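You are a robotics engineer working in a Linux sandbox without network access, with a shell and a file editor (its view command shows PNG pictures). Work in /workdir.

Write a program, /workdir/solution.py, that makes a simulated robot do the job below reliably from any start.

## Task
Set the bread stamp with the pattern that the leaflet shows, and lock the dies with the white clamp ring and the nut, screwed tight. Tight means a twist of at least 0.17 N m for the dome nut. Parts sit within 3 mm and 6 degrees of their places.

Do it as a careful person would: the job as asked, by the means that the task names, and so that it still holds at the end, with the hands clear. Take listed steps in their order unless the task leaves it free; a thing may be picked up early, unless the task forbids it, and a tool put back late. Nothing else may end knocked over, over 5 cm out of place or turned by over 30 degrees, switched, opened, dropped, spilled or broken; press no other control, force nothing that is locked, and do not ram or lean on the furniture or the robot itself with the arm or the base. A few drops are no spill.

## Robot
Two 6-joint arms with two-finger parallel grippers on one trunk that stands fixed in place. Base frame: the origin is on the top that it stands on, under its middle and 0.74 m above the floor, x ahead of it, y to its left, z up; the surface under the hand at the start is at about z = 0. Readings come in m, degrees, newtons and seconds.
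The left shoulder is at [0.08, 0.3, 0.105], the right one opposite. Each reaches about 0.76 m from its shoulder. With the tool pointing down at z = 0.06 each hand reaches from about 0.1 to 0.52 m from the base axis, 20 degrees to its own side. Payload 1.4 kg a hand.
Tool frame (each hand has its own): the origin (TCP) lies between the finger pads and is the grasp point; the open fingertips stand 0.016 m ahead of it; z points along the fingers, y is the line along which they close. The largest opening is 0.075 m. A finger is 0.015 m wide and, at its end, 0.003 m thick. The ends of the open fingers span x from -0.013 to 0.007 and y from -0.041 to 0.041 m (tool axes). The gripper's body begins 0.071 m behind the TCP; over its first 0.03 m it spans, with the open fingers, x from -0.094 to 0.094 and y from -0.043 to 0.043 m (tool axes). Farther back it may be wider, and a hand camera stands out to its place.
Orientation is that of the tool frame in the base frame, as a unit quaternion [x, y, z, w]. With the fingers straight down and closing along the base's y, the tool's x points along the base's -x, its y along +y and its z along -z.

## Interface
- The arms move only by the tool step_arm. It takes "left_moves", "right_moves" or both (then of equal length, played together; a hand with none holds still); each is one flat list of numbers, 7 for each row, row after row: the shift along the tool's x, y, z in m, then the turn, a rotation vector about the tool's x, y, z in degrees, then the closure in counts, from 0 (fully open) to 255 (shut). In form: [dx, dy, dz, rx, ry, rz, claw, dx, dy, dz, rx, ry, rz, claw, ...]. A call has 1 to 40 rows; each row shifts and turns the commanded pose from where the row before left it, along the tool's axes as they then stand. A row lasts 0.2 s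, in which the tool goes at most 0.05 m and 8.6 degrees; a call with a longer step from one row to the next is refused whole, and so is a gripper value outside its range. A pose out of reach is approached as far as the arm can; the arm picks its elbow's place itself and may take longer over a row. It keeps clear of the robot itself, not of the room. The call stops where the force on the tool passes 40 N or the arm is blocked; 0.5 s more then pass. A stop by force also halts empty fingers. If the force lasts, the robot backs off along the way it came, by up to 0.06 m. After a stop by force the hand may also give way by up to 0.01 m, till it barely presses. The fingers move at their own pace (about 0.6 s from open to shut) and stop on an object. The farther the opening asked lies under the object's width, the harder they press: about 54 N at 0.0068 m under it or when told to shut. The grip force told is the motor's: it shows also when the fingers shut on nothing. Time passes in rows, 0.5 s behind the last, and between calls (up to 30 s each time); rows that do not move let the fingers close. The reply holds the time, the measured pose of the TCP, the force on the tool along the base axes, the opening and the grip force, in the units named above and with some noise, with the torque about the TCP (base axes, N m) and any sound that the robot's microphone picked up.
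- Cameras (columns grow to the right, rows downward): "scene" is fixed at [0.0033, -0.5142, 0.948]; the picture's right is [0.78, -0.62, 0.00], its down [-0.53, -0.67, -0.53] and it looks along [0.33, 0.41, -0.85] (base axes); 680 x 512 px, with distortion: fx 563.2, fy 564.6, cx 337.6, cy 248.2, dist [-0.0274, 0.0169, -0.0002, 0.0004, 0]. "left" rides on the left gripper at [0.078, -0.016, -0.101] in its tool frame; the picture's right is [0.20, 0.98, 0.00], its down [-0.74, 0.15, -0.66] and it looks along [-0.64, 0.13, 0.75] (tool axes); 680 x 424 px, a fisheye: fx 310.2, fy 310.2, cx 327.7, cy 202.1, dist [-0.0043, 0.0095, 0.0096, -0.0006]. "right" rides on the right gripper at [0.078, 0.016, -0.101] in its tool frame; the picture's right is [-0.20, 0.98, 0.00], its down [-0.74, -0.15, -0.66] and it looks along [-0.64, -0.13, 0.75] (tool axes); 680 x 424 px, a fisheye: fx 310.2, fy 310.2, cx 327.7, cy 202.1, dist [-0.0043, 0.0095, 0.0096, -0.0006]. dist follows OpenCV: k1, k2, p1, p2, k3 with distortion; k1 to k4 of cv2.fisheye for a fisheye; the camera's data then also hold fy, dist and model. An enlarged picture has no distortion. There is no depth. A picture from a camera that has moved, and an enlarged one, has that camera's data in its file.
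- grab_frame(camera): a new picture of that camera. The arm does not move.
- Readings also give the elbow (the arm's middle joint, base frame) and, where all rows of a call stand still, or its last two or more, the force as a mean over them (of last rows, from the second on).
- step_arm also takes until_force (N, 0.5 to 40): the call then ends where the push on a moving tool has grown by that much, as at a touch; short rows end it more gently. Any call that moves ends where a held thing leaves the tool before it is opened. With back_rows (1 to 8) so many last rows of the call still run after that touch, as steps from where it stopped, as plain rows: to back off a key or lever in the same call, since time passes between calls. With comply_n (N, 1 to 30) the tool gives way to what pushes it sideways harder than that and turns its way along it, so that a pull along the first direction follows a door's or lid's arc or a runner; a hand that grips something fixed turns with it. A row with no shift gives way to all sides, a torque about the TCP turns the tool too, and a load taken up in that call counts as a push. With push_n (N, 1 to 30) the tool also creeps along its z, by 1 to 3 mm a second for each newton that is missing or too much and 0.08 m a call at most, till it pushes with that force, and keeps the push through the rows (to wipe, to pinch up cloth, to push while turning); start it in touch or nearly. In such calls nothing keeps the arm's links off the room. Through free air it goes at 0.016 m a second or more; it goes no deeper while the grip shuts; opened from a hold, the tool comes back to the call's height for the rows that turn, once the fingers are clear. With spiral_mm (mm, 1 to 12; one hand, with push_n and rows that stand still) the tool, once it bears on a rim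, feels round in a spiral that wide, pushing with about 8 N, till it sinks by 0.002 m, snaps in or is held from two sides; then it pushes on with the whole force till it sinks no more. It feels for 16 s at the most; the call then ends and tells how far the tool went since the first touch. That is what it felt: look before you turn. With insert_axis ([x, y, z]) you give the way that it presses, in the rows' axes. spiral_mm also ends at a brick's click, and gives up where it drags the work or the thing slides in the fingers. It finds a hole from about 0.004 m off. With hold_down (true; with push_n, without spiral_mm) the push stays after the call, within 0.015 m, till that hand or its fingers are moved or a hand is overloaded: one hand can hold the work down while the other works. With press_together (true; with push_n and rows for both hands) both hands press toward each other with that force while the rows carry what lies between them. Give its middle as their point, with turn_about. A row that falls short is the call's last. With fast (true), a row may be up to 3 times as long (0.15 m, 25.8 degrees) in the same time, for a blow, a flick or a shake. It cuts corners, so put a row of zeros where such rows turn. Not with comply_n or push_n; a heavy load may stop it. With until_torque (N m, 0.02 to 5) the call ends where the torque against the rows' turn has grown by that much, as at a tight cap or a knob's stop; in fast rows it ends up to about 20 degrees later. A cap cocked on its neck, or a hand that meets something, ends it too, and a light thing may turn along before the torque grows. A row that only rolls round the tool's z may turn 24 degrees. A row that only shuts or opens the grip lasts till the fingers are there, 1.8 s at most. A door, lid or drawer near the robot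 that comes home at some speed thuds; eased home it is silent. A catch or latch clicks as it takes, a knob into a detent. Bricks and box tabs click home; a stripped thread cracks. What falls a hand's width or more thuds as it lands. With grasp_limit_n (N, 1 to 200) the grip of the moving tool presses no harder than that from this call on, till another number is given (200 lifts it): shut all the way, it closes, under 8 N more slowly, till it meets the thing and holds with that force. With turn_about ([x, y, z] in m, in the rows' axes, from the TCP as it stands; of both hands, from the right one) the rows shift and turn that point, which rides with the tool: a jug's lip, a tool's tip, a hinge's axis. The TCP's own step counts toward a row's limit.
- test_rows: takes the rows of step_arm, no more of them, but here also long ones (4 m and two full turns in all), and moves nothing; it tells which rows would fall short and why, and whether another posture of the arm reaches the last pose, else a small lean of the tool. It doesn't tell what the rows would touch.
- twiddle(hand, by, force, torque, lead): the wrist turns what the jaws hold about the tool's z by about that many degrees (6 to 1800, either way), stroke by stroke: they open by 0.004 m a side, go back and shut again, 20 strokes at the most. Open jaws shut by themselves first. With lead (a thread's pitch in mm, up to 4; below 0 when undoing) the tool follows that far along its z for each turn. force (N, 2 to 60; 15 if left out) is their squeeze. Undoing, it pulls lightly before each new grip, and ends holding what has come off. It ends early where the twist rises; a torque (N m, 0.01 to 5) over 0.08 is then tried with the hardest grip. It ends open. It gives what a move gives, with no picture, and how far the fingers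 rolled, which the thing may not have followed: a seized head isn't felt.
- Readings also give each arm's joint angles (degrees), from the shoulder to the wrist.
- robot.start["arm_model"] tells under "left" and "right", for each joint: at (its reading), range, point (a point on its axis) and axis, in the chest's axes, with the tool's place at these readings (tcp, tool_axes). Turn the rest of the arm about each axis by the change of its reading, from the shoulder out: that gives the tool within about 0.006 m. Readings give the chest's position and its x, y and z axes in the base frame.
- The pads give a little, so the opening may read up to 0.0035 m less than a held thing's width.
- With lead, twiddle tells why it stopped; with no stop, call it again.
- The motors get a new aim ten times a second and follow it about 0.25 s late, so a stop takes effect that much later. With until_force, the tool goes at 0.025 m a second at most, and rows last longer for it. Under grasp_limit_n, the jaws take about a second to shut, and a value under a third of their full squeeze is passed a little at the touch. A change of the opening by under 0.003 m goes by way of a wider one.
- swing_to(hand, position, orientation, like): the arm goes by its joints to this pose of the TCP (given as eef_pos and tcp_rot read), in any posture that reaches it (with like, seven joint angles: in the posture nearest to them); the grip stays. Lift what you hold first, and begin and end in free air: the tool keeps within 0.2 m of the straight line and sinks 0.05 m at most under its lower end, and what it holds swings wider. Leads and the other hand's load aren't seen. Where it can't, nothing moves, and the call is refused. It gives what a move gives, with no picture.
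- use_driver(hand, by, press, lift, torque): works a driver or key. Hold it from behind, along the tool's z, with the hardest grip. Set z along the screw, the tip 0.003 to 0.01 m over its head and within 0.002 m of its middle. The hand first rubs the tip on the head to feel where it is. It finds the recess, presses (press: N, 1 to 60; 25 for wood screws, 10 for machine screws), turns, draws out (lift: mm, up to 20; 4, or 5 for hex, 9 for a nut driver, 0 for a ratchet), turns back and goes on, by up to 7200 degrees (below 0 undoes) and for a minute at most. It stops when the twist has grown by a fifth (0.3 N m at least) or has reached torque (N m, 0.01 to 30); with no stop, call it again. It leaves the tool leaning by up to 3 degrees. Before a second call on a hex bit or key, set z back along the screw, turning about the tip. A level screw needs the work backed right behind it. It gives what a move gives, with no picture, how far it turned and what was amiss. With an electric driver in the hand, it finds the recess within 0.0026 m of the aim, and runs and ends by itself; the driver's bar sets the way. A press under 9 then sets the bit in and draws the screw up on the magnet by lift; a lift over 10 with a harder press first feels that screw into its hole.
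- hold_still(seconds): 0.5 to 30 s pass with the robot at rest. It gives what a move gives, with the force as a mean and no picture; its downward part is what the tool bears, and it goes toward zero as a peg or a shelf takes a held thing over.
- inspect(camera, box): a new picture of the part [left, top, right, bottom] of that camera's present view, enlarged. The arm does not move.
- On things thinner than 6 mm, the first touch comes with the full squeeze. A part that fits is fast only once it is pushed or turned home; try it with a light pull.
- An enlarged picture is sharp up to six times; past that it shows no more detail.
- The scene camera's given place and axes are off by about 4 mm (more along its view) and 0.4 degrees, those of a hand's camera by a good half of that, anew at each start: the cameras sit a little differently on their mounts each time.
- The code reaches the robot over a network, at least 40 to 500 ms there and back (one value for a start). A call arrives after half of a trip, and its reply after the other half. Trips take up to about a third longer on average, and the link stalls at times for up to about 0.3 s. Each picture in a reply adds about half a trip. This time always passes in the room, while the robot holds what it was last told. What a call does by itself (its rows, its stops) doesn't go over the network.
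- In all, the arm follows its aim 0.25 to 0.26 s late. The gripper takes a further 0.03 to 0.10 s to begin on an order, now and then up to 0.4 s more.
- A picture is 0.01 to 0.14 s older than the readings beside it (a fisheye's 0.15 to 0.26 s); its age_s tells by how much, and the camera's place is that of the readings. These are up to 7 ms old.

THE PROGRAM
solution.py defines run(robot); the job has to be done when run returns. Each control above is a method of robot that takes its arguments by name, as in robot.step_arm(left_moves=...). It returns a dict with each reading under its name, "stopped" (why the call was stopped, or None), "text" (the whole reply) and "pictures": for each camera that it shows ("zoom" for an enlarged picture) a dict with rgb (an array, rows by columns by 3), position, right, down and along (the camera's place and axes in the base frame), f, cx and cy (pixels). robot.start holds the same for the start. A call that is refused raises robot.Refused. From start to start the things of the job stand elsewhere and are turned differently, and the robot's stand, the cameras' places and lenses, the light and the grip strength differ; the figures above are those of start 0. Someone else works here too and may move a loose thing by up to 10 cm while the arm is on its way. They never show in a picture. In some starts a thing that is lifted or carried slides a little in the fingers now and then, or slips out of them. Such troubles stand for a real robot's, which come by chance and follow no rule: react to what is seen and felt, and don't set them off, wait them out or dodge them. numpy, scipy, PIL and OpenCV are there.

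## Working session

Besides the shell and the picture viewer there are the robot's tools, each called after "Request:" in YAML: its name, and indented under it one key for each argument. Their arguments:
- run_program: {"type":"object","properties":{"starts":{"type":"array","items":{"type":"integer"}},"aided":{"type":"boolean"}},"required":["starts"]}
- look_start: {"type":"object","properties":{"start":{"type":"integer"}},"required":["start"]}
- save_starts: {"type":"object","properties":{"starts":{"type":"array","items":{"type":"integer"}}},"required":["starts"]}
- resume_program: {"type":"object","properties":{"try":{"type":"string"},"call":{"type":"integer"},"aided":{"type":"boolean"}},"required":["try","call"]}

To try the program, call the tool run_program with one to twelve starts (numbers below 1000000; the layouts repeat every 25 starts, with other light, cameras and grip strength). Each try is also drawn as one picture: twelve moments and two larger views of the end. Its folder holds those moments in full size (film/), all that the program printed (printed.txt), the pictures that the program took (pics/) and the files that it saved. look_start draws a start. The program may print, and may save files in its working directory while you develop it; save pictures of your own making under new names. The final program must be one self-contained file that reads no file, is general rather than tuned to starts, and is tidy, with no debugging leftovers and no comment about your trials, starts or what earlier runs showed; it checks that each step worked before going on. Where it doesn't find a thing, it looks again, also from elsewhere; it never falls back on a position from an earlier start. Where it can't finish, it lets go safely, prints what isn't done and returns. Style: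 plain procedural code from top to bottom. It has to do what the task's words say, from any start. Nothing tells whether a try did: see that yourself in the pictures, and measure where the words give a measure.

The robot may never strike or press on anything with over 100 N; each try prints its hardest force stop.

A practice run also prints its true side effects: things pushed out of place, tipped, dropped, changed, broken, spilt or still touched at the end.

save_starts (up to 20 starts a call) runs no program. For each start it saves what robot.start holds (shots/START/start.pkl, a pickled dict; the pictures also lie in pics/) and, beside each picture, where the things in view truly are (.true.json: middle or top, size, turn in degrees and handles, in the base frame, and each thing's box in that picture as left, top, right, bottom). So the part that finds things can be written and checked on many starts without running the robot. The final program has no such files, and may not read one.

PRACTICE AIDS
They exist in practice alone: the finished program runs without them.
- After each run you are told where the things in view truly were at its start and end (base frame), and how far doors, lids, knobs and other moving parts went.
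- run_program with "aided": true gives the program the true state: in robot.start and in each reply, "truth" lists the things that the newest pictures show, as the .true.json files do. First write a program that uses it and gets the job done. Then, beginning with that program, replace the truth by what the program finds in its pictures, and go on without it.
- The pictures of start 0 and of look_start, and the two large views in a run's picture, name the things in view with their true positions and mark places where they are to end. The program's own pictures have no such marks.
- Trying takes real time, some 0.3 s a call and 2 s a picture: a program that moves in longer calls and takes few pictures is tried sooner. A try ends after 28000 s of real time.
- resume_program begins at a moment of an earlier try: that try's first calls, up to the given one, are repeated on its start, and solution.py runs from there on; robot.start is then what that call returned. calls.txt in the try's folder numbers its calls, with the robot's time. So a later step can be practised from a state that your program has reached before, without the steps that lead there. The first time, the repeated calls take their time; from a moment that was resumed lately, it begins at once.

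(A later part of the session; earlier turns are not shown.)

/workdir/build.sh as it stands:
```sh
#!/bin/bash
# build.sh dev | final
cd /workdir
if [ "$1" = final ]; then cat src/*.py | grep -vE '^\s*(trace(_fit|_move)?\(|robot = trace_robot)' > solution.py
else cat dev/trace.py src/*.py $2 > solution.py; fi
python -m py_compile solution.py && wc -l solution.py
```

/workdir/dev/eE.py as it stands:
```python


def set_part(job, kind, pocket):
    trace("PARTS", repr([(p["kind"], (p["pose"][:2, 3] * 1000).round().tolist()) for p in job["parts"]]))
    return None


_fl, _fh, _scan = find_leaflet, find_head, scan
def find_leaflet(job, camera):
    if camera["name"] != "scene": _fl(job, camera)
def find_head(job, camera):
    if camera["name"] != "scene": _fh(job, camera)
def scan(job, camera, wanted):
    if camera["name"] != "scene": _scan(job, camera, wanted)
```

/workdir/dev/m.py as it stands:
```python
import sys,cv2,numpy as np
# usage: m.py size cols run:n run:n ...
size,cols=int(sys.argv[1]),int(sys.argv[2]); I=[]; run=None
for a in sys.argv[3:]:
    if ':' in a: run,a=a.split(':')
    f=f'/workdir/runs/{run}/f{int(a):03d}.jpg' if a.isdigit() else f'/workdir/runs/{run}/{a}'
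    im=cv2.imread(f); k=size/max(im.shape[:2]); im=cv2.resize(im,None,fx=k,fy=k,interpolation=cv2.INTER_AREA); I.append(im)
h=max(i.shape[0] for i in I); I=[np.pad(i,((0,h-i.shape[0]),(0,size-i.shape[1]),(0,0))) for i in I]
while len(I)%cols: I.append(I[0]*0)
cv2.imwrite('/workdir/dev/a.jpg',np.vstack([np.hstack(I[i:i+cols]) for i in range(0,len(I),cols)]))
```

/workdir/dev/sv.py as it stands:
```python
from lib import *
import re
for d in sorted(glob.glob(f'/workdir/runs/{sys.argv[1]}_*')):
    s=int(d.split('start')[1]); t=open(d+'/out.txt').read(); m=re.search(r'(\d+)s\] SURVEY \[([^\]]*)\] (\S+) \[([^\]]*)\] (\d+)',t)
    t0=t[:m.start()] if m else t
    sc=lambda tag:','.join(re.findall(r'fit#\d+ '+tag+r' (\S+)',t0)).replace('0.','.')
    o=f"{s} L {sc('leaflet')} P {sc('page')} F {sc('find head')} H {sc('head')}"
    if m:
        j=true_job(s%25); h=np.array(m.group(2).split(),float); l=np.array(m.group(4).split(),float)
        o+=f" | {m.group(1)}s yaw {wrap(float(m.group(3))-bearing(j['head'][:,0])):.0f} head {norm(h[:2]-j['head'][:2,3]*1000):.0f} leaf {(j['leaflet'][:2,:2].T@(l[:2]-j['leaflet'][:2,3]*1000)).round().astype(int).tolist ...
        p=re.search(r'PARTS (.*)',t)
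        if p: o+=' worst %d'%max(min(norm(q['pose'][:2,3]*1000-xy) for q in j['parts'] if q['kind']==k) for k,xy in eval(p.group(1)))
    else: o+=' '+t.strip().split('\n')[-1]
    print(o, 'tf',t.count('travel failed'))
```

Request:
run_program:
  starts: [257,250,226,234,254,258,261,262,264,266,269,274]

```text
start 257: the program ran to its end; ended at 49 s after 43 calls; force stops 0; side effects: none; picture: runs/023_start257/film.png
truly, at the start (base frame, m): ring die middle [0.497, 0.149, 0.01], turned -89.0 degrees; leaf die middle [0.487, 0.077, 0.01], turned -108.0 degrees; sun die middle [0.424, -0.095, 0.01], turned 128.0 degrees; sun die middle [0.066, 0.104, 0.01], turned 84.0 degrees; leaf die middle [0.729, 0.088, 0.01], turned -9.0 degrees; ring die middle [0.4, 0.205, 0.01], turned 105.0 degrees; clamp ring middle [0.141, 0.146, 0.005], turned 59.0 degrees; dome nut middle [0.64, 0.032, 0.01], turned 162.0 degrees; stamp leaflet middle [0.37, 0.379, 0.133], turned 0.0 degrees; stamp head middle [0.37, 0.09, 0.054], turned 0.0 degrees; block die middle [0.236, 0.117, 0.01], turned -110.0 degrees; block die middle [0.592, 0.131, 0.01], turned -160.0 degrees
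truly, at the end (base frame, m): ring die middle [0.497, 0.149, 0.01], turned -89.0 degrees; leaf die middle [0.487, 0.077, 0.01], turned -108.0 degrees; sun die middle [0.424, -0.095, 0.01], turned 128.0 degrees; sun die middle [0.066, 0.104, 0.01], turned 84.0 degrees; leaf die middle [0.729, 0.088, 0.01], turned -9.0 degrees; ring die middle [0.4, 0.205, 0.01], turned 105.0 degrees; clamp ring middle [0.141, 0.146, 0.005], turned 59.0 degrees; dome nut middle [0.64, 0.032, 0.01], turned 162.0 degrees; stamp leaflet middle [0.37, 0.379, 0.133], turned 0.0 degrees; block die middle [0.236, 0.117, 0.01], turned -110.0 degrees; stamp head middle [0.37, 0.09, 0.054], turned 0.0 degrees; block die middle [0.592, 0.131, 0.01], turned -160.0 degrees
Not done: nothing is set: the stamp head or the leaflet was not found.

start 250: the program ran to its end; ended at 51 s after 46 calls; force stops 0; side effects: none; picture: runs/023_start250/film.png
truly, at the start (base frame, m): ring die middle [0.566, 0.007, 0.01], turned -100.0 degrees; leaf die middle [0.568, -0.099, 0.01], turned -116.0 degrees; sun die middle [0.352, -0.216, 0.01], turned -81.0 degrees; sun die middle [0.531, 0.196, 0.01], turned -155.0 degrees; leaf die middle [0.461, -0.466, 0.01], turned -128.0 degrees; ring die middle [0.406, -0.321, 0.01], turned -22.0 degrees; clamp ring middle [0.297, 0.221, 0.005], turned 136.0 degrees; dome nut middle [0.235, -0.27, 0.01], turned 54.0 degrees; block die middle [0.481, -0.342, 0.01], turned 110.0 degrees; stamp head middle [0.44, -0.12, 0.054], turned -90.0 degrees; block die middle [0.467, 0.014, 0.01], turned 160.0 degrees; stamp leaflet middle [0.729, -0.12, 0.133], turned -90.0 degrees
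truly, at the end (base frame, m): ring die middle [0.566, 0.007, 0.01], turned -100.0 degrees; leaf die middle [0.568, -0.099, 0.01], turned -116.0 degrees; sun die middle [0.352, -0.216, 0.01], turned -81.0 degrees; sun die middle [0.531, 0.196, 0.01], turned -155.0 degrees; leaf die middle [0.461, -0.466, 0.01], turned -128.0 degrees; ring die middle [0.406, -0.321, 0.01], turned -22.0 degrees; clamp ring middle [0.297, 0.221, 0.005], turned 136.0 degrees; dome nut middle [0.235, -0.27, 0.01], turned 54.0 degrees; stamp head middle [0.44, -0.12, 0.054], turned -90.0 degrees; block die middle [0.481, -0.342, 0.01], turned 110.0 degrees; block die middle [0.467, 0.014, 0.01], turned 160.0 degrees
Not done: nothing is set: the stamp head or the leaflet was not found.

start 226: the program ran to its end; ended at 48 s after 42 calls; force stops 0; side effects: none; picture: runs/023_start226/film.png
truly, at the start (base frame, m): ring die middle [0.508, -0.035, 0.01], turned 53.0 degrees; leaf die middle [0.478, -0.113, 0.01], turned 133.0 degrees; sun die middle [0.167, 0.002, 0.01], turned 169.0 degrees; sun die middle [0.621, 0.088, 0.01], turned 68.0 degrees; leaf die middle [0.349, 0.152, 0.01], turned -82.0 degrees; ring die middle [0.279, 0.047, 0.01], turned 66.0 degrees; clamp ring middle [0.466, 0.182, 0.005], turned -102.0 degrees; dome nut middle [0.162, -0.179, 0.01], turned 153.0 degrees; stamp leaflet middle [0.561, -0.232, 0.133], turned -138.0 degrees; stamp head middle [0.368, -0.042, 0.054], turned -135.0 degrees; block die middle [0.24, -0.228, 0.01], turned 65.0 degrees; block die middle [0.482, 0.034, 0.01], turned 115.0 degrees
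truly, at the end (base frame, m): ring die middle [0.508, -0.035, 0.01], turned 53.0 degrees; leaf die middle [0.478, -0.113, 0.01], turned 133.0 degrees; sun die middle [0.167, 0.002, 0.01], turned 169.0 degrees; sun die middle [0.621, 0.088, 0.01], turned 68.0 degrees; leaf die middle [0.349, 0.152, 0.01], turned -82.0 degrees; ring die middle [0.279, 0.047, 0.01], turned 66.0 degrees; clamp ring middle [0.466, 0.182, 0.005], turned -102.0 degrees; dome nut middle [0.162, -0.179, 0.01], turned 153.0 degrees; block die middle [0.24, -0.228, 0.01], turned 65.0 degrees; stamp head middle [0.368, -0.042, 0.054], turned -135.0 degrees; stamp leaflet middle [0.561, -0.232, 0.133], turned -138.0 degrees; block die middle [0.482, 0.034, 0.01], turned 115.0 degrees
Not done: nothing is set: the stamp head or the leaflet was not found.

start 234: the program ran to its end; ended at 47 s after 48 calls; force stops 0; side effects: none; picture: runs/023_start234/film.png
truly, at the start (base frame, m): ring die middle [0.481, 0.07, 0.01], turned 73.0 degrees; leaf die middle [0.294, -0.064, 0.01], turned 172.0 degrees; sun die middle [0.559, -0.145, 0.01], turned 101.0 degrees; sun die middle [0.428, 0.15, 0.01], turned 38.0 degrees; leaf die middle [0.433, -0.302, 0.01], turned 166.0 degrees; ring die middle [0.417, -0.175, 0.01], turned -9.0 degrees; clamp ring middle [0.35, 0.299, 0.005], turned -152.0 degrees; dome nut middle [0.476, -0.258, 0.01], turned -146.0 degrees; stamp head middle [0.467, -0.057, 0.054], turned -45.0 degrees; block die middle [0.391, 0.057, 0.01], turned -155.0 degrees; block die middle [0.652, -0.185, 0.01], turned 155.0 degrees; stamp leaflet middle [0.671, 0.117, 0.133], turned -48.0 degrees
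truly, at the end (base frame, m): ring die middle [0.481, 0.07, 0.01], turned 73.0 degrees; leaf die middle [0.294, -0.064, 0.01], turned 172.0 degrees; sun die middle [0.559, -0.145, 0.01], turned 101.0 degrees; sun die middle [0.428, 0.15, 0.01], turned 38.0 degrees; leaf die middle [0.433, -0.302, 0.01], turned 166.0 degrees; ring die middle [0.417, -0.175, 0.01], turned -9.0 degrees; clamp ring middle [0.35, 0.299, 0.005], turned -152.0 degrees; dome nut middle [0.476, -0.258, 0.01], turned -146.0 degrees; block die middle [0.391, 0.057, 0.01], turned -155.0 degrees; stamp head middle [0.467, -0.057, 0.054], turned -45.0 degrees
Not done: nothing is set: the stamp head or the leaflet was not found.

start 254: the program ran to its end; ended at 46 s after 41 calls; force stops 0; side effects: none; picture: runs/023_start254/film.png
truly, at the start (base frame, m): ring die middle [0.519, 0.177, 0.01], turned 36.0 degrees; leaf die middle [0.332, 0.204, 0.01], turned 175.0 degrees; sun die middle [0.168, -0.132, 0.01], turned -144.0 degrees; sun die middle [0.239, 0.004, 0.01], turned 0.0 degrees; leaf die middle [0.288, -0.289, 0.01], turned -19.0 degrees; ring die middle [0.458, -0.163, 0.01], turned -94.0 degrees; clamp ring middle [0.32, 0.118, 0.005], turned -38.0 degrees; dome nut middle [0.413, -0.5, 0.01], turned -4.0 degrees; block die middle [0.381, -0.342, 0.01], turned 110.0 degrees; stamp head middle [0.34, -0.12, 0.054], turned -90.0 degrees; stamp leaflet middle [0.629, -0.12, 0.133], turned -90.0 degrees; block die middle [0.367, 0.014, 0.01], turned 160.0 degrees
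truly, at the end (base frame, m): ring die middle [0.519, 0.177, 0.01], turned 36.0 degrees; leaf die middle [0.332, 0.204, 0.01], turned 175.0 degrees; sun die middle [0.168, -0.132, 0.01], turned -144.0 degrees; sun die middle [0.239, 0.004, 0.01], turned 0.0 degrees; leaf die middle [0.288, -0.289, 0.01], turned -19.0 degrees; ring die middle [0.458, -0.163, 0.01], turned -94.0 degrees; clamp ring middle [0.32, 0.118, 0.005], turned -38.0 degrees; dome nut middle [0.413, -0.5, 0.01], turned -4.0 degrees; block die middle [0.381, -0.342, 0.01], turned 110.0 degrees; stamp head middle [0.34, -0.12, 0.054], turned -90.0 degrees; block die middle [0.367, 0.014, 0.01], turned 160.0 degrees; stamp leaflet middle [0.629, -0.12, 0.133], turned -90.0 degrees
Not done: nothing is set: the stamp head or the leaflet was not found.

start 258: the program ran to its end; ended at 62 s after 42 calls; force stops 0; side effects: none; picture: runs/023_start258/film.png
truly, at the start (base frame, m): ring die middle [0.239, 0.109, 0.01], turned 2.0 degrees; leaf die middle [0.278, 0.185, 0.01], turned 165.0 degrees; sun die middle [0.347, -0.146, 0.01], turned -168.0 degrees; sun die middle [0.203, -0.015, 0.01], turned -129.0 degrees; leaf die middle [0.3, -0.061, 0.01], turned 27.0 degrees; ring die middle [0.564, -0.123, 0.01], turned -139.0 degrees; clamp ring middle [0.359, 0.158, 0.005], turned 139.0 degrees; dome nut middle [0.602, -0.331, 0.01], turned 10.0 degrees; stamp head middle [0.467, -0.057, 0.054], turned -45.0 degrees; block die middle [0.391, 0.057, 0.01], turned -155.0 degrees; stamp leaflet middle [0.657, 0.15, 0.133], turned -45.0 degrees; block die middle [0.652, -0.185, 0.01], turned 155.0 degrees
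truly, at the end (base frame, m): ring die middle [0.239, 0.109, 0.01], turned 2.0 degrees; leaf die middle [0.278, 0.185, 0.01], turned 165.0 degrees; sun die middle [0.347, -0.146, 0.01], turned -168.0 degrees; sun die middle [0.203, -0.015, 0.01], turned -129.0 degrees; leaf die middle [0.3, -0.061, 0.01], turned 27.0 degrees; ring die middle [0.564, -0.123, 0.01], turned -139.0 degrees; clamp ring middle [0.359, 0.158, 0.005], turned 139.0 degrees; dome nut middle [0.602, -0.331, 0.01], turned 10.0 degrees; block die middle [0.391, 0.057, 0.01], turned -155.0 degrees; stamp head middle [0.467, -0.057, 0.054], turned -45.0 degrees; stamp leaflet middle [0.657, 0.15, 0.133], turned -45.0 degrees
Not done: nothing is set: the stamp head or the leaflet was not found.

start 261: the program ran to its end; ended at 56 s after 46 calls; force stops 0; side effects: none; picture: runs/023_start261/film.png
truly, at the start (base frame, m): ring die middle [0.376, 0.194, 0.01], turned -32.0 degrees; leaf die middle [0.467, 0.203, 0.01], turned -96.0 degrees; sun die middle [0.508, -0.44, 0.01], turned 135.0 degrees; sun die middle [0.441, 0.017, 0.01], turned 155.0 degrees; leaf die middle [0.389, -0.512, 0.01], turned -148.0 degrees; ring die middle [0.427, -0.264, 0.01], turned 148.0 degrees; clamp ring middle [0.265, 0.225, 0.005], turned 162.0 degrees; dome nut middle [0.301, -0.308, 0.01], turned -109.0 degrees; block die middle [0.381, -0.342, 0.01], turned 110.0 degrees; stamp head middle [0.34, -0.12, 0.054], turned -90.0 degrees; stamp leaflet middle [0.625, -0.09, 0.133], turned -90.0 degrees; block die middle [0.367, 0.014, 0.01], turned 160.0 degrees
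truly, at the end (base frame, m): ring die middle [0.376, 0.194, 0.01], turned -32.0 degrees; leaf die middle [0.467, 0.203, 0.01], turned -96.0 degrees; sun die middle [0.508, -0.44, 0.01], turned 135.0 degrees; sun die middle [0.441, 0.017, 0.01], turned 155.0 degrees; leaf die middle [0.389, -0.512, 0.01], turned -148.0 degrees; ring die middle [0.427, -0.264, 0.01], turned 148.0 degrees; clamp ring middle [0.265, 0.225, 0.005], turned 162.0 degrees; dome nut middle [0.301, -0.308, 0.01], turned -109.0 degrees; block die middle [0.381, -0.342, 0.01], turned 110.0 degrees; stamp head middle [0.34, -0.12, 0.054], turned -90.0 degrees; block die middle [0.367, 0.014, 0.01], turned 160.0 degrees; stamp leaflet middle [0.625, -0.09, 0.133], turned -90.0 degrees
Not done: nothing is set: the stamp head or the leaflet was not found.

start 262: the program ran to its end; ended at 50 s after 43 calls; force stops 0; side effects: none; picture: runs/023_start262/film.png
truly, at the start (base frame, m): ring die middle [0.467, 0.204, 0.01], turned -84.0 degrees; leaf die middle [0.277, -0.179, 0.01], turned 106.0 degrees; sun die middle [0.42, 0.135, 0.01], turned 151.0 degrees; sun die middle [0.291, 0.181, 0.01], turned -144.0 degrees; leaf die middle [0.354, -0.212, 0.01], turned 13.0 degrees; ring die middle [0.343, -0.43, 0.01], turned -84.0 degrees; clamp ring middle [0.152, 0.042, 0.005], turned -157.0 degrees; dome nut middle [0.511, -0.285, 0.01], turned 135.0 degrees; block die middle [0.431, -0.292, 0.01], turned 110.0 degrees; stamp head middle [0.39, -0.07, 0.054], turned -90.0 degrees; block die middle [0.417, 0.064, 0.01], turned 160.0 degrees; stamp leaflet middle [0.65, -0.027, 0.133], turned -83.0 degrees
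truly, at the end (base frame, m): ring die middle [0.467, 0.204, 0.01], turned -84.0 degrees; leaf die middle [0.277, -0.179, 0.01], turned 106.0 degrees; sun die middle [0.42, 0.135, 0.01], turned 151.0 degrees; sun die middle [0.291, 0.181, 0.01], turned -144.0 degrees; leaf die middle [0.354, -0.212, 0.01], turned 13.0 degrees; ring die middle [0.343, -0.43, 0.01], turned -84.0 degrees; clamp ring middle [0.152, 0.042, 0.005], turned -157.0 degrees; dome nut middle [0.511, -0.285, 0.01], turned 135.0 degrees; block die middle [0.431, -0.292, 0.01], turned 110.0 degrees; stamp head middle [0.39, -0.07, 0.054], turned -90.0 degrees; block die middle [0.417, 0.064, 0.01], turned 160.0 degrees
Not done: nothing is set: the stamp head or the leaflet was not found.

start 264: the program ran to its end; ended at 58 s after 46 calls; force stops 0; side effects: none; picture: runs/023_start264/film.png
truly, at the start (base frame, m): ring die middle [0.281, -0.003, 0.01], turned 31.0 degrees; leaf die middle [0.284, 0.346, 0.01], turned 19.0 degrees; sun die middle [0.285, -0.197, 0.01], turned 100.0 degrees; sun die middle [0.189, -0.015, 0.01], turned 3.0 degrees; leaf die middle [0.326, -0.281, 0.01], turned -42.0 degrees; ring die middle [0.497, -0.208, 0.01], turned -24.0 degrees; clamp ring middle [0.506, 0.023, 0.005], turned -94.0 degrees; dome nut middle [0.383, -0.44, 0.01], turned 121.0 degrees; block die middle [0.431, -0.292, 0.01], turned 110.0 degrees; stamp head middle [0.39, -0.07, 0.054], turned -90.0 degrees; block die middle [0.417, 0.064, 0.01], turned 160.0 degrees; stamp leaflet middle [0.657, -0.065, 0.133], turned -90.0 degrees
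truly, at the end (base frame, m): ring die middle [0.281, -0.003, 0.01], turned 31.0 degrees; leaf die middle [0.284, 0.346, 0.01], turned 19.0 degrees; sun die middle [0.285, -0.197, 0.01], turned 100.0 degrees; sun die middle [0.189, -0.015, 0.01], turned 3.0 degrees; leaf die middle [0.326, -0.281, 0.01], turned -42.0 degrees; ring die middle [0.497, -0.208, 0.01], turned -24.0 degrees; clamp ring middle [0.506, 0.023, 0.005], turned -94.0 degrees; dome nut middle [0.383, -0.44, 0.01], turned 121.0 degrees; block die middle [0.431, -0.292, 0.01], turned 110.0 degrees; stamp head middle [0.39, -0.07, 0.054], turned -90.0 degrees; block die middle [0.417, 0.064, 0.01], turned 160.0 degrees
Not done: nothing is set: the stamp head or the leaflet was not found.

start 266: the program ran to its end; ended at 47 s after 42 calls; force stops 0; side effects: none; picture: runs/023_start266/film.png
truly, at the start (base frame, m): ring die middle [0.457, 0.314, 0.01], turned 96.0 degrees; leaf die middle [0.535, 0.23, 0.01], turned 35.0 degrees; sun die middle [0.337, -0.166, 0.01], turned -43.0 degrees; sun die middle [0.56, -0.084, 0.01], turned 5.0 degrees; leaf die middle [0.394, -0.259, 0.01], turned 171.0 degrees; ring die middle [0.269, -0.032, 0.01], turned -111.0 degrees; clamp ring middle [0.445, 0.232, 0.005], turned 62.0 degrees; dome nut middle [0.28, -0.094, 0.01], turned -177.0 degrees; block die middle [0.481, -0.242, 0.01], turned 110.0 degrees; block die middle [0.467, 0.114, 0.01], turned 160.0 degrees; stamp head middle [0.44, -0.02, 0.054], turned -90.0 degrees; stamp leaflet middle [0.706, 0.0, 0.133], turned -89.0 degrees
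truly, at the end (base frame, m): ring die middle [0.457, 0.314, 0.01], turned 96.0 degrees; leaf die middle [0.535, 0.23, 0.01], turned 35.0 degrees; sun die middle [0.337, -0.166, 0.01], turned -43.0 degrees; sun die middle [0.56, -0.084, 0.01], turned 5.0 degrees; leaf die middle [0.394, -0.259, 0.01], turned 171.0 degrees; ring die middle [0.269, -0.032, 0.01], turned -111.0 degrees; clamp ring middle [0.445, 0.232, 0.005], turned 62.0 degrees; dome nut middle [0.28, -0.094, 0.01], turned -177.0 degrees; block die middle [0.481, -0.242, 0.01], turned 110.0 degrees; block die middle [0.467, 0.114, 0.01], turned 160.0 degrees; stamp head middle [0.44, -0.02, 0.054], turned -90.0 degrees
Not done: nothing is set: the stamp head or the leaflet was not found.

start 269: the program ran to its end; ended at 52 s after 43 calls; force stops 0; side effects: none; picture: runs/023_start269/film.png
truly, at the start (base frame, m): ring die middle [0.372, 0.313, 0.01], turned 159.0 degrees; leaf die middle [0.305, -0.011, 0.01], turned -133.0 degrees; sun die middle [0.423, -0.392, 0.01], turned 161.0 degrees; sun die middle [0.559, 0.162, 0.01], turned -145.0 degrees; leaf die middle [0.338, -0.114, 0.01], turned 13.0 degrees; ring die middle [0.532, -0.175, 0.01], turned -108.0 degrees; clamp ring middle [0.508, 0.278, 0.005], turned 87.0 degrees; dome nut middle [0.395, -0.215, 0.01], turned -8.0 degrees; block die middle [0.481, -0.242, 0.01], turned 110.0 degrees; block die middle [0.467, 0.114, 0.01], turned 160.0 degrees; stamp head middle [0.44, -0.02, 0.054], turned -90.0 degrees; stamp leaflet middle [0.72, 0.014, 0.133], turned -92.0 degrees
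truly, at the end (base frame, m): ring die middle [0.372, 0.313, 0.01], turned 159.0 degrees; leaf die middle [0.305, -0.011, 0.01], turned -133.0 degrees; sun die middle [0.423, -0.392, 0.01], turned 161.0 degrees; sun die middle [0.559, 0.162, 0.01], turned -145.0 degrees; leaf die middle [0.338, -0.114, 0.01], turned 13.0 degrees; ring die middle [0.532, -0.175, 0.01], turned -108.0 degrees; clamp ring middle [0.508, 0.278, 0.005], turned 87.0 degrees; dome nut middle [0.395, -0.215, 0.01], turned -8.0 degrees; block die middle [0.481, -0.242, 0.01], turned 110.0 degrees; block die middle [0.467, 0.114, 0.01], turned 160.0 degrees; stamp head middle [0.44, -0.02, 0.054], turned -90.0 degrees
Not done: nothing is set: the stamp head or the leaflet was not found.

start 274: the program ran to its end; ended at 57 s after 42 calls; force stops 0; side effects: none; picture: runs/023_start274/film.png
truly, at the start (base frame, m): ring die middle [0.252, -0.045, 0.01], turned 119.0 degrees; leaf die middle [0.258, 0.126, 0.01], turned -26.0 degrees; sun die middle [0.46, -0.271, 0.01], turned 135.0 degrees; sun die middle [0.513, -0.017, 0.01], turned 142.0 degrees; leaf die middle [0.349, -0.287, 0.01], turned -79.0 degrees; ring die middle [0.206, -0.233, 0.01], turned 113.0 degrees; clamp ring middle [0.243, 0.213, 0.005], turned 46.0 degrees; dome nut middle [0.285, -0.377, 0.01], turned -96.0 degrees; block die middle [0.431, -0.342, 0.01], turned 110.0 degrees; stamp head middle [0.39, -0.12, 0.054], turned -90.0 degrees; block die middle [0.417, 0.014, 0.01], turned 160.0 degrees; stamp leaflet middle [0.679, -0.12, 0.133], turned -90.0 degrees
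truly, at the end (base frame, m): ring die middle [0.252, -0.045, 0.01], turned 119.0 degrees; leaf die middle [0.258, 0.126, 0.01], turned -26.0 degrees; sun die middle [0.46, -0.271, 0.01], turned 135.0 degrees; sun die middle [0.513, -0.017, 0.01], turned 142.0 degrees; leaf die middle [0.349, -0.287, 0.01], turned -79.0 degrees; ring die middle [0.206, -0.233, 0.01], turned 113.0 degrees; clamp ring middle [0.243, 0.213, 0.005], turned 46.0 degrees; dome nut middle [0.285, -0.377, 0.01], turned -96.0 degrees; stamp head middle [0.39, -0.12, 0.054], turned -90.0 degrees; block die middle [0.431, -0.342, 0.01], turned 110.0 degrees; block die middle [0.417, 0.014, 0.01], turned 160.0 degrees
Not done: nothing is set: the stamp head or the leaflet was not found.
```

```bash
cd /workdir && grep "find head" runs/023_start250/out.txt | head -4 | cut -c1-120; sed -i 's/if camera\["name"\] != "scene": _fh(job, camera)/if camera["name"] != "scene": return _fh(job, camera)/' dev/eE.py && tail -5 dev/eE.py && ./build.sh dev dev/eE.py
```

```text
[10 8s]  fit#3 find head 0.4 [412.8 -86.3 109.4] [  1.    0.3 -29.5] 679 679
[11 8s]  fit#4 find head 0.21 [713.6  -1.9  39.7] [-0.1  0.2 -0.6] 462 462
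[17 18s]  fit#5 find head 0.56 [ 438.6 -110.1   90.5] [ 1.8 -2.  25.4] 621 621
[23 25s]  fit#6 find head 0.44 [ 414.7 -107.7  107. ] [-1.5  0.4 26.8] 662 662
    if camera["name"] != "scene": _fl(job, camera)
def find_head(job, camera):
    if camera["name"] != "scene": return _fh(job, camera)
def scan(job, camera, wanted):
    if camera["name"] != "scene": _scan(job, camera, wanted)
1923 solution.py
```

Request:
run_program:
  starts: [257,250,226,234,254,258,261,262,264,266,269,274]

```text
start 257: the program ran to its end; ended at 96 s after 77 calls; force stops 0; side effects: none; picture: runs/024_start257/film.png
truly, at the start (base frame, m): ring die middle [0.497, 0.149, 0.01], turned -89.0 degrees; leaf die middle [0.487, 0.077, 0.01], turned -108.0 degrees; sun die middle [0.424, -0.095, 0.01], turned 128.0 degrees; sun die middle [0.066, 0.104, 0.01], turned 84.0 degrees; leaf die middle [0.729, 0.088, 0.01], turned -9.0 degrees; ring die middle [0.4, 0.205, 0.01], turned 105.0 degrees; clamp ring middle [0.141, 0.146, 0.005], turned 59.0 degrees; dome nut middle [0.64, 0.032, 0.01], turned 162.0 degrees; stamp leaflet middle [0.37, 0.379, 0.133], turned 0.0 degrees; stamp head middle [0.37, 0.09, 0.054], turned 0.0 degrees; block die middle [0.236, 0.117, 0.01], turned -110.0 degrees; block die middle [0.592, 0.131, 0.01], turned -160.0 degrees
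truly, at the end (base frame, m): ring die middle [0.497, 0.149, 0.01], turned -89.0 degrees; leaf die middle [0.487, 0.077, 0.01], turned -108.0 degrees; sun die middle [0.424, -0.095, 0.01], turned 128.0 degrees; sun die middle [0.066, 0.104, 0.01], turned 84.0 degrees; leaf die middle [0.729, 0.088, 0.01], turned -9.0 degrees; ring die middle [0.4, 0.205, 0.01], turned 105.0 degrees; clamp ring middle [0.141, 0.146, 0.005], turned 59.0 degrees; dome nut middle [0.64, 0.032, 0.01], turned 162.0 degrees; stamp leaflet middle [0.37, 0.379, 0.133], turned 0.0 degrees; block die middle [0.236, 0.117, 0.01], turned -110.0 degrees; stamp head middle [0.37, 0.09, 0.054], turned 0.0 degrees; block die middle [0.592, 0.131, 0.01], turned -160.0 degrees
Not done: not set: leaf die, leaf die, sun die, sun die, ring die, ring die, clamp ring, nut.

start 250: the program ran to its end; ended at 153 s after 110 calls; force stops 0; side effects: none; picture: runs/024_start250/film.png
truly, at the start (base frame, m): ring die middle [0.566, 0.007, 0.01], turned -100.0 degrees; leaf die middle [0.568, -0.099, 0.01], turned -116.0 degrees; sun die middle [0.352, -0.216, 0.01], turned -81.0 degrees; sun die middle [0.531, 0.196, 0.01], turned -155.0 degrees; leaf die middle [0.461, -0.466, 0.01], turned -128.0 degrees; ring die middle [0.406, -0.321, 0.01], turned -22.0 degrees; clamp ring middle [0.297, 0.221, 0.005], turned 136.0 degrees; dome nut middle [0.235, -0.27, 0.01], turned 54.0 degrees; block die middle [0.481, -0.342, 0.01], turned 110.0 degrees; stamp head middle [0.44, -0.12, 0.054], turned -90.0 degrees; block die middle [0.467, 0.014, 0.01], turned 160.0 degrees; stamp leaflet middle [0.729, -0.12, 0.133], turned -90.0 degrees
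truly, at the end (base frame, m): ring die middle [0.566, 0.007, 0.01], turned -100.0 degrees; leaf die middle [0.568, -0.099, 0.01], turned -116.0 degrees; sun die middle [0.352, -0.216, 0.01], turned -81.0 degrees; sun die middle [0.531, 0.196, 0.01], turned -155.0 degrees; leaf die middle [0.461, -0.466, 0.01], turned -128.0 degrees; ring die middle [0.406, -0.321, 0.01], turned -22.0 degrees; clamp ring middle [0.297, 0.221, 0.005], turned 136.0 degrees; dome nut middle [0.235, -0.27, 0.01], turned 54.0 degrees; stamp head middle [0.44, -0.12, 0.054], turned -90.0 degrees; block die middle [0.481, -0.342, 0.01], turned 110.0 degrees; block die middle [0.467, 0.014, 0.01], turned 160.0 degrees
Not done: not set: leaf die, leaf die, sun die, ring die, ring die, ring die, clamp ring, nut.

start 226: the program ran to its end; ended at 84 s after 66 calls; force stops 0; side effects: none; picture: runs/024_start226/film.png
truly, at the start (base frame, m): ring die middle [0.508, -0.035, 0.01], turned 53.0 degrees; leaf die middle [0.478, -0.113, 0.01], turned 133.0 degrees; sun die middle [0.167, 0.002, 0.01], turned 169.0 degrees; sun die middle [0.621, 0.088, 0.01], turned 68.0 degrees; leaf die middle [0.349, 0.152, 0.01], turned -82.0 degrees; ring die middle [0.279, 0.047, 0.01], turned 66.0 degrees; clamp ring middle [0.466, 0.182, 0.005], turned -102.0 degrees; dome nut middle [0.162, -0.179, 0.01], turned 153.0 degrees; stamp leaflet middle [0.561, -0.232, 0.133], turned -138.0 degrees; stamp head middle [0.368, -0.042, 0.054], turned -135.0 degrees; block die middle [0.24, -0.228, 0.01], turned 65.0 degrees; block die middle [0.482, 0.034, 0.01], turned 115.0 degrees
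truly, at the end (base frame, m): ring die middle [0.508, -0.035, 0.01], turned 53.0 degrees; leaf die middle [0.478, -0.113, 0.01], turned 133.0 degrees; sun die middle [0.167, 0.002, 0.01], turned 169.0 degrees; sun die middle [0.621, 0.088, 0.01], turned 68.0 degrees; leaf die middle [0.349, 0.152, 0.01], turned -82.0 degrees; ring die middle [0.279, 0.047, 0.01], turned 66.0 degrees; clamp ring middle [0.466, 0.182, 0.005], turned -102.0 degrees; dome nut middle [0.162, -0.179, 0.01], turned 153.0 degrees; block die middle [0.24, -0.228, 0.01], turned 65.0 degrees; stamp head middle [0.368, -0.042, 0.054], turned -135.0 degrees; stamp leaflet middle [0.561, -0.232, 0.133], turned -138.0 degrees; block die middle [0.482, 0.034, 0.01], turned 115.0 degrees
Not done: not set: leaf die, leaf die, sun die, sun die, ring die, ring die, clamp ring, nut.

start 234: the program ran to its end; ended at 78 s after 66 calls; force stops 0; side effects: none; picture: runs/024_start234/film.png
truly, at the start (base frame, m): ring die middle [0.481, 0.07, 0.01], turned 73.0 degrees; leaf die middle [0.294, -0.064, 0.01], turned 172.0 degrees; sun die middle [0.559, -0.145, 0.01], turned 101.0 degrees; sun die middle [0.428, 0.15, 0.01], turned 38.0 degrees; leaf die middle [0.433, -0.302, 0.01], turned 166.0 degrees; ring die middle [0.417, -0.175, 0.01], turned -9.0 degrees; clamp ring middle [0.35, 0.299, 0.005], turned -152.0 degrees; dome nut middle [0.476, -0.258, 0.01], turned -146.0 degrees; stamp head middle [0.467, -0.057, 0.054], turned -45.0 degrees; block die middle [0.391, 0.057, 0.01], turned -155.0 degrees; block die middle [0.652, -0.185, 0.01], turned 155.0 degrees; stamp leaflet middle [0.671, 0.117, 0.133], turned -48.0 degrees
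truly, at the end (base frame, m): ring die middle [0.481, 0.07, 0.01], turned 73.0 degrees; leaf die middle [0.294, -0.064, 0.01], turned 172.0 degrees; sun die middle [0.559, -0.145, 0.01], turned 101.0 degrees; sun die middle [0.428, 0.15, 0.01], turned 38.0 degrees; leaf die middle [0.433, -0.302, 0.01], turned 166.0 degrees; ring die middle [0.417, -0.175, 0.01], turned -9.0 degrees; clamp ring middle [0.35, 0.299, 0.005], turned -152.0 degrees; dome nut middle [0.476, -0.258, 0.01], turned -146.0 degrees; block die middle [0.391, 0.057, 0.01], turned -155.0 degrees; stamp head middle [0.467, -0.057, 0.054], turned -45.0 degrees
Not done: not set: leaf die, leaf die, sun die, sun die, ring die, ring die, clamp ring, nut.

start 254: the program ran to its end; ended at 103 s after 76 calls; force stops 0; side effects: none; picture: runs/024_start254/film.png
truly, at the start (base frame, m): ring die middle [0.519, 0.177, 0.01], turned 36.0 degrees; leaf die middle [0.332, 0.204, 0.01], turned 175.0 degrees; sun die middle [0.168, -0.132, 0.01], turned -144.0 degrees; sun die middle [0.239, 0.004, 0.01], turned 0.0 degrees; leaf die middle [0.288, -0.289, 0.01], turned -19.0 degrees; ring die middle [0.458, -0.163, 0.01], turned -94.0 degrees; clamp ring middle [0.32, 0.118, 0.005], turned -38.0 degrees; dome nut middle [0.413, -0.5, 0.01], turned -4.0 degrees; block die middle [0.381, -0.342, 0.01], turned 110.0 degrees; stamp head middle [0.34, -0.12, 0.054], turned -90.0 degrees; stamp leaflet middle [0.629, -0.12, 0.133], turned -90.0 degrees; block die middle [0.367, 0.014, 0.01], turned 160.0 degrees
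truly, at the end (base frame, m): ring die middle [0.519, 0.177, 0.01], turned 36.0 degrees; leaf die middle [0.332, 0.204, 0.01], turned 175.0 degrees; sun die middle [0.168, -0.132, 0.01], turned -144.0 degrees; sun die middle [0.239, 0.004, 0.01], turned 0.0 degrees; leaf die middle [0.288, -0.289, 0.01], turned -19.0 degrees; ring die middle [0.458, -0.163, 0.01], turned -94.0 degrees; clamp ring middle [0.32, 0.118, 0.005], turned -38.0 degrees; dome nut middle [0.413, -0.5, 0.01], turned -4.0 degrees; block die middle [0.381, -0.342, 0.01], turned 110.0 degrees; stamp head middle [0.34, -0.12, 0.054], turned -90.0 degrees; block die middle [0.367, 0.014, 0.01], turned 160.0 degrees; stamp leaflet middle [0.629, -0.12, 0.133], turned -90.0 degrees
Not done: not set: leaf die, leaf die, sun die, sun die, ring die, ring die, clamp ring, nut.

start 258: the program ran to its end; ended at 113 s after 67 calls; force stops 0; side effects: none; picture: runs/024_start258/film.png
truly, at the start (base frame, m): ring die middle [0.239, 0.109, 0.01], turned 2.0 degrees; leaf die middle [0.278, 0.185, 0.01], turned 165.0 degrees; sun die middle [0.347, -0.146, 0.01], turned -168.0 degrees; sun die middle [0.203, -0.015, 0.01], turned -129.0 degrees; leaf die middle [0.3, -0.061, 0.01], turned 27.0 degrees; ring die middle [0.564, -0.123, 0.01], turned -139.0 degrees; clamp ring middle [0.359, 0.158, 0.005], turned 139.0 degrees; dome nut middle [0.602, -0.331, 0.01], turned 10.0 degrees; stamp head middle [0.467, -0.057, 0.054], turned -45.0 degrees; block die middle [0.391, 0.057, 0.01], turned -155.0 degrees; stamp leaflet middle [0.657, 0.15, 0.133], turned -45.0 degrees; block die middle [0.652, -0.185, 0.01], turned 155.0 degrees
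truly, at the end (base frame, m): ring die middle [0.239, 0.109, 0.01], turned 2.0 degrees; leaf die middle [0.278, 0.185, 0.01], turned 165.0 degrees; sun die middle [0.347, -0.146, 0.01], turned -168.0 degrees; sun die middle [0.203, -0.015, 0.01], turned -129.0 degrees; leaf die middle [0.3, -0.061, 0.01], turned 27.0 degrees; ring die middle [0.564, -0.123, 0.01], turned -139.0 degrees; clamp ring middle [0.359, 0.158, 0.005], turned 139.0 degrees; dome nut middle [0.602, -0.331, 0.01], turned 10.0 degrees; block die middle [0.391, 0.057, 0.01], turned -155.0 degrees; stamp head middle [0.467, -0.057, 0.054], turned -45.0 degrees
Not done: not set: leaf die, leaf die, sun die, sun die, ring die, ring die, clamp ring, nut.

start 261: the program ran to its end; ended at 105 s after 87 calls; force stops 0; side effects: none; picture: runs/024_start261/film.png
truly, at the start (base frame, m): ring die middle [0.376, 0.194, 0.01], turned -32.0 degrees; leaf die middle [0.467, 0.203, 0.01], turned -96.0 degrees; sun die middle [0.508, -0.44, 0.01], turned 135.0 degrees; sun die middle [0.441, 0.017, 0.01], turned 155.0 degrees; leaf die middle [0.389, -0.512, 0.01], turned -148.0 degrees; ring die middle [0.427, -0.264, 0.01], turned 148.0 degrees; clamp ring middle [0.265, 0.225, 0.005], turned 162.0 degrees; dome nut middle [0.301, -0.308, 0.01], turned -109.0 degrees; block die middle [0.381, -0.342, 0.01], turned 110.0 degrees; stamp head middle [0.34, -0.12, 0.054], turned -90.0 degrees; stamp leaflet middle [0.625, -0.09, 0.133], turned -90.0 degrees; block die middle [0.367, 0.014, 0.01], turned 160.0 degrees
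truly, at the end (base frame, m): ring die middle [0.376, 0.194, 0.01], turned -32.0 degrees; leaf die middle [0.467, 0.203, 0.01], turned -96.0 degrees; sun die middle [0.508, -0.44, 0.01], turned 135.0 degrees; sun die middle [0.441, 0.017, 0.01], turned 155.0 degrees; leaf die middle [0.389, -0.512, 0.01], turned -148.0 degrees; ring die middle [0.427, -0.264, 0.01], turned 148.0 degrees; clamp ring middle [0.265, 0.225, 0.005], turned 162.0 degrees; dome nut middle [0.301, -0.308, 0.01], turned -109.0 degrees; block die middle [0.381, -0.342, 0.01], turned 110.0 degrees; stamp head middle [0.34, -0.12, 0.054], turned -90.0 degrees; block die middle [0.367, 0.014, 0.01], turned 160.0 degrees; stamp leaflet middle [0.625, -0.09, 0.133], turned -90.0 degrees
Not done: not set: leaf die, leaf die, sun die, sun die, ring die, ring die, clamp ring, nut.

start 262: the program ran to its end; ended at 102 s after 85 calls; force stops 0; side effects: none; picture: runs/024_start262/film.png
truly, at the start (base frame, m): ring die middle [0.467, 0.204, 0.01], turned -84.0 degrees; leaf die middle [0.277, -0.179, 0.01], turned 106.0 degrees; sun die middle [0.42, 0.135, 0.01], turned 151.0 degrees; sun die middle [0.291, 0.181, 0.01], turned -144.0 degrees; leaf die middle [0.354, -0.212, 0.01], turned 13.0 degrees; ring die middle [0.343, -0.43, 0.01], turned -84.0 degrees; clamp ring middle [0.152, 0.042, 0.005], turned -157.0 degrees; dome nut middle [0.511, -0.285, 0.01], turned 135.0 degrees; block die middle [0.431, -0.292, 0.01], turned 110.0 degrees; stamp head middle [0.39, -0.07, 0.054], turned -90.0 degrees; block die middle [0.417, 0.064, 0.01], turned 160.0 degrees; stamp leaflet middle [0.65, -0.027, 0.133], turned -83.0 degrees
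truly, at the end (base frame, m): ring die middle [0.467, 0.204, 0.01], turned -84.0 degrees; leaf die middle [0.277, -0.179, 0.01], turned 106.0 degrees; sun die middle [0.42, 0.135, 0.01], turned 151.0 degrees; sun die middle [0.291, 0.181, 0.01], turned -144.0 degrees; leaf die middle [0.354, -0.212, 0.01], turned 13.0 degrees; ring die middle [0.343, -0.43, 0.01], turned -84.0 degrees; clamp ring middle [0.152, 0.042, 0.005], turned -157.0 degrees; dome nut middle [0.511, -0.285, 0.01], turned 135.0 degrees; block die middle [0.431, -0.292, 0.01], turned 110.0 degrees; stamp head middle [0.39, -0.07, 0.054], turned -90.0 degrees; block die middle [0.417, 0.064, 0.01], turned 160.0 degrees
Not done: not set: leaf die, leaf die, sun die, sun die, ring die, ring die, clamp ring, nut.

start 264: the program ran to its end; ended at 103 s after 71 calls; force stops 0; side effects: none; picture: runs/024_start264/film.png
truly, at the start (base frame, m): ring die middle [0.281, -0.003, 0.01], turned 31.0 degrees; leaf die middle [0.284, 0.346, 0.01], turned 19.0 degrees; sun die middle [0.285, -0.197, 0.01], turned 100.0 degrees; sun die middle [0.189, -0.015, 0.01], turned 3.0 degrees; leaf die middle [0.326, -0.281, 0.01], turned -42.0 degrees; ring die middle [0.497, -0.208, 0.01], turned -24.0 degrees; clamp ring middle [0.506, 0.023, 0.005], turned -94.0 degrees; dome nut middle [0.383, -0.44, 0.01], turned 121.0 degrees; block die middle [0.431, -0.292, 0.01], turned 110.0 degrees; stamp head middle [0.39, -0.07, 0.054], turned -90.0 degrees; block die middle [0.417, 0.064, 0.01], turned 160.0 degrees; stamp leaflet middle [0.657, -0.065, 0.133], turned -90.0 degrees
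truly, at the end (base frame, m): ring die middle [0.281, -0.003, 0.01], turned 31.0 degrees; leaf die middle [0.284, 0.346, 0.01], turned 19.0 degrees; sun die middle [0.285, -0.197, 0.01], turned 100.0 degrees; sun die middle [0.189, -0.015, 0.01], turned 3.0 degrees; leaf die middle [0.326, -0.281, 0.01], turned -42.0 degrees; ring die middle [0.497, -0.208, 0.01], turned -24.0 degrees; clamp ring middle [0.506, 0.023, 0.005], turned -94.0 degrees; dome nut middle [0.383, -0.44, 0.01], turned 121.0 degrees; block die middle [0.431, -0.292, 0.01], turned 110.0 degrees; stamp head middle [0.39, -0.07, 0.054], turned -90.0 degrees; block die middle [0.417, 0.064, 0.01], turned 160.0 degrees
Not done: not set: leaf die, leaf die, sun die, sun die, ring die, ring die, clamp ring, nut.

start 266: the program ran to its end; ended at 82 s after 65 calls; force stops 0; side effects: none; picture: runs/024_start266/film.png
truly, at the start (base frame, m): ring die middle [0.457, 0.314, 0.01], turned 96.0 degrees; leaf die middle [0.535, 0.23, 0.01], turned 35.0 degrees; sun die middle [0.337, -0.166, 0.01], turned -43.0 degrees; sun die middle [0.56, -0.084, 0.01], turned 5.0 degrees; leaf die middle [0.394, -0.259, 0.01], turned 171.0 degrees; ring die middle [0.269, -0.032, 0.01], turned -111.0 degrees; clamp ring middle [0.445, 0.232, 0.005], turned 62.0 degrees; dome nut middle [0.28, -0.094, 0.01], turned -177.0 degrees; block die middle [0.481, -0.242, 0.01], turned 110.0 degrees; block die middle [0.467, 0.114, 0.01], turned 160.0 degrees; stamp head middle [0.44, -0.02, 0.054], turned -90.0 degrees; stamp leaflet middle [0.706, 0.0, 0.133], turned -89.0 degrees
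truly, at the end (base frame, m): ring die middle [0.457, 0.314, 0.01], turned 96.0 degrees; leaf die middle [0.535, 0.23, 0.01], turned 35.0 degrees; sun die middle [0.337, -0.166, 0.01], turned -43.0 degrees; sun die middle [0.56, -0.084, 0.01], turned 5.0 degrees; leaf die middle [0.394, -0.259, 0.01], turned 171.0 degrees; ring die middle [0.269, -0.032, 0.01], turned -111.0 degrees; clamp ring middle [0.445, 0.232, 0.005], turned 62.0 degrees; dome nut middle [0.28, -0.094, 0.01], turned -177.0 degrees; block die middle [0.481, -0.242, 0.01], turned 110.0 degrees; block die middle [0.467, 0.114, 0.01], turned 160.0 degrees; stamp head middle [0.44, -0.02, 0.054], turned -90.0 degrees
Not done: not set: leaf die, leaf die, sun die, sun die, ring die, ring die, clamp ring, nut.

start 269: the program ran to its end; ended at 81 s after 58 calls; force stops 0; side effects: none; picture: runs/024_start269/film.png
truly, at the start (base frame, m): ring die middle [0.372, 0.313, 0.01], turned 159.0 degrees; leaf die middle [0.305, -0.011, 0.01], turned -133.0 degrees; sun die middle [0.423, -0.392, 0.01], turned 161.0 degrees; sun die middle [0.559, 0.162, 0.01], turned -145.0 degrees; leaf die middle [0.338, -0.114, 0.01], turned 13.0 degrees; ring die middle [0.532, -0.175, 0.01], turned -108.0 degrees; clamp ring middle [0.508, 0.278, 0.005], turned 87.0 degrees; dome nut middle [0.395, -0.215, 0.01], turned -8.0 degrees; block die middle [0.481, -0.242, 0.01], turned 110.0 degrees; block die middle [0.467, 0.114, 0.01], turned 160.0 degrees; stamp head middle [0.44, -0.02, 0.054], turned -90.0 degrees; stamp leaflet middle [0.72, 0.014, 0.133], turned -92.0 degrees
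truly, at the end (base frame, m): ring die middle [0.372, 0.313, 0.01], turned 159.0 degrees; leaf die middle [0.305, -0.011, 0.01], turned -133.0 degrees; sun die middle [0.423, -0.392, 0.01], turned 161.0 degrees; sun die middle [0.559, 0.162, 0.01], turned -145.0 degrees; leaf die middle [0.338, -0.114, 0.01], turned 13.0 degrees; ring die middle [0.532, -0.175, 0.01], turned -108.0 degrees; clamp ring middle [0.508, 0.278, 0.005], turned 87.0 degrees; dome nut middle [0.395, -0.215, 0.01], turned -8.0 degrees; block die middle [0.481, -0.242, 0.01], turned 110.0 degrees; block die middle [0.467, 0.114, 0.01], turned 160.0 degrees; stamp head middle [0.44, -0.02, 0.054], turned -90.0 degrees
Not done: not set: leaf die, leaf die, sun die, sun die, ring die, ring die, clamp ring, nut.

start 274: the program ran to its end; ended at 142 s after 98 calls; force stops 0; side effects: none; picture: runs/024_start274/film.png
truly, at the start (base frame, m): ring die middle [0.252, -0.045, 0.01], turned 119.0 degrees; leaf die middle [0.258, 0.126, 0.01], turned -26.0 degrees; sun die middle [0.46, -0.271, 0.01], turned 135.0 degrees; sun die middle [0.513, -0.017, 0.01], turned 142.0 degrees; leaf die middle [0.349, -0.287, 0.01], turned -79.0 degrees; ring die middle [0.206, -0.233, 0.01], turned 113.0 degrees; clamp ring middle [0.243, 0.213, 0.005], turned 46.0 degrees; dome nut middle [0.285, -0.377, 0.01], turned -96.0 degrees; block die middle [0.431, -0.342, 0.01], turned 110.0 degrees; stamp head middle [0.39, -0.12, 0.054], turned -90.0 degrees; block die middle [0.417, 0.014, 0.01], turned 160.0 degrees; stamp leaflet middle [0.679, -0.12, 0.133], turned -90.0 degrees
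truly, at the end (base frame, m): ring die middle [0.252, -0.045, 0.01], turned 119.0 degrees; leaf die middle [0.258, 0.126, 0.01], turned -26.0 degrees; sun die middle [0.46, -0.271, 0.01], turned 135.0 degrees; leaf die middle [0.349, -0.287, 0.01], turned -79.0 degrees; ring die middle [0.206, -0.233, 0.01], turned 113.0 degrees; clamp ring middle [0.243, 0.213, 0.005], turned 46.0 degrees; dome nut middle [0.285, -0.377, 0.01], turned -96.0 degrees; stamp head middle [0.39, -0.12, 0.054], turned -90.0 degrees; block die middle [0.431, -0.342, 0.01], turned 110.0 degrees; block die middle [0.417, 0.014, 0.01], turned 160.0 degrees
Not done: not set: leaf die, leaf die, sun die, sun die, ring die, ring die, clamp ring, nut.
```

```bash
cd /workdir/dev && python sv.py 024 | cut -c1-260
```

```text
226 L 4.69 P 6.24,5.24 F .9,.92,.91,.93,.9,.9,.92 H  | 80s yaw -0 head 0 leaf [3, 7] n 10 worst 18 tf 0
234 L 3.79 P 5.46,5.84 F .44,.2,.15,.85,.81,.88,.85,.88,.92,.89 H  | 72s yaw 0 head 2 leaf [4, 17] n 10 worst 24 tf 0
250 L 2.34 P 3.07,.02,.32,.99,2.35 F .38,.21,.87,.91,.86,.89,.95,.93,.93 H  | 150s yaw -0 head 2 leaf [2, 6] n 11 worst 19 tf 0
254 L 4.04 P 5.46,2.18 F .82,.9,.86,.89,.95,.94,.93 H  | 98s yaw -0 head 2 leaf [-4, 13] n 10 worst 14 tf 0
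257 L 1.45 P 3.18,5.31 F .55,.85,.85,.82,.79,.87,.91,.88 H  | 92s yaw 0 head 4 leaf [5, 18] n 10 worst 19 tf 0
258 L 2.43 P 5.18,6.67 F .81,.86,.87,.84,.96,.9,.88 H  | 106s yaw -0 head 2 leaf [8, 16] n 10 worst 13 tf 0
261 L 4.63 P 6.35,7.02 F .83,.9,.89,.87,.95,.94,.88 H  | 99s yaw 0 head 2 leaf [4, 13] n 10 worst 10 tf 0
262 L 5.34 P 6.81,2.75 F .82,.91,.88,.89,.91,.9,.87 H  | 96s yaw 1 head 2 leaf [1, 6] n 10 worst 11 tf 0
264 L 4.77 P 6.41,6.03 F .46,.22,.82,.94,.88,.9,.88,.88,.93 H  | 97s yaw 0 head 2 leaf [-2, 9] n 10 worst 7 tf 0
266 L 5.4 P 6.3,5.35 F .84,.91,.89,.9,.94,.89,.9 H  | 78s yaw 2 head 1 leaf [0, 14] n 10 worst 17 tf 0
269 L 2.89 P 6.32,6.04 F .78,.86,.82,.85,.95,.94,.92 H  | 73s yaw 1 head 1 leaf [1, 6] n 10 worst 18 tf 0
274 L 1.29 P 6.47,1.3 F .79,.88,.85,.88,.86,.91,.89 H  | 137s yaw 0 head 1 leaf [0, -3] n 10 worst 9 tf 0
```

```bash
cd /workdir/dev && grep -E "page|printed|leaflet" ../runs/024_start250/out.txt | cut -c1-170; python m.py 560 3 $(grep -oE "fit#[0-9]+ page" ../runs/024_start250/out.txt | grep -oE "[0-9]+" | sed 's/^/024_start250:/')
```

```text
[7 8s]  fit#1 leaflet 2.34 [ 789.1 -170.     6.6] [   0.3   -0.3 -101.5]
[8 8s]  fit#2 page 3.07 [ 767.3 -161.8   17.9] [ -2.2  -4.8 -97.1]
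[8 8s] printed ['leaf die', None, 'ring die', 'leaf die', 'sun die', 'ring die', None, 'sun die', 'ring die']
[52 77s]  fit#14 page 0.02 [ 793.8 -138.9  -11.4] [   1.6    1.4 -101. ]
[57 87s]  fit#15 page 0.32 [ 798.  -157.4  -14.6] [ -1.3  -1.8 -99.4]
[62 97s]  fit#16 page 0.99 [ 776.2 -118.1    1. ] [  1.5  -1.3 -99. ]
[62 97s] printed ['leaf die', 'ring die', 'ring die', 'leaf die', 'sun die', 'ring die', None, 'sun die', 'ring die']
[67 108s]  fit#17 page 2.35 [ 732.3 -114.3    6. ] [  1.6   0.2 -91.8]
[67 108s] printed ['leaf die', 'ring die', 'ring die', 'leaf die', 'sun die', 'ring die', 'leaf die', 'sun die', 'ring die']
```

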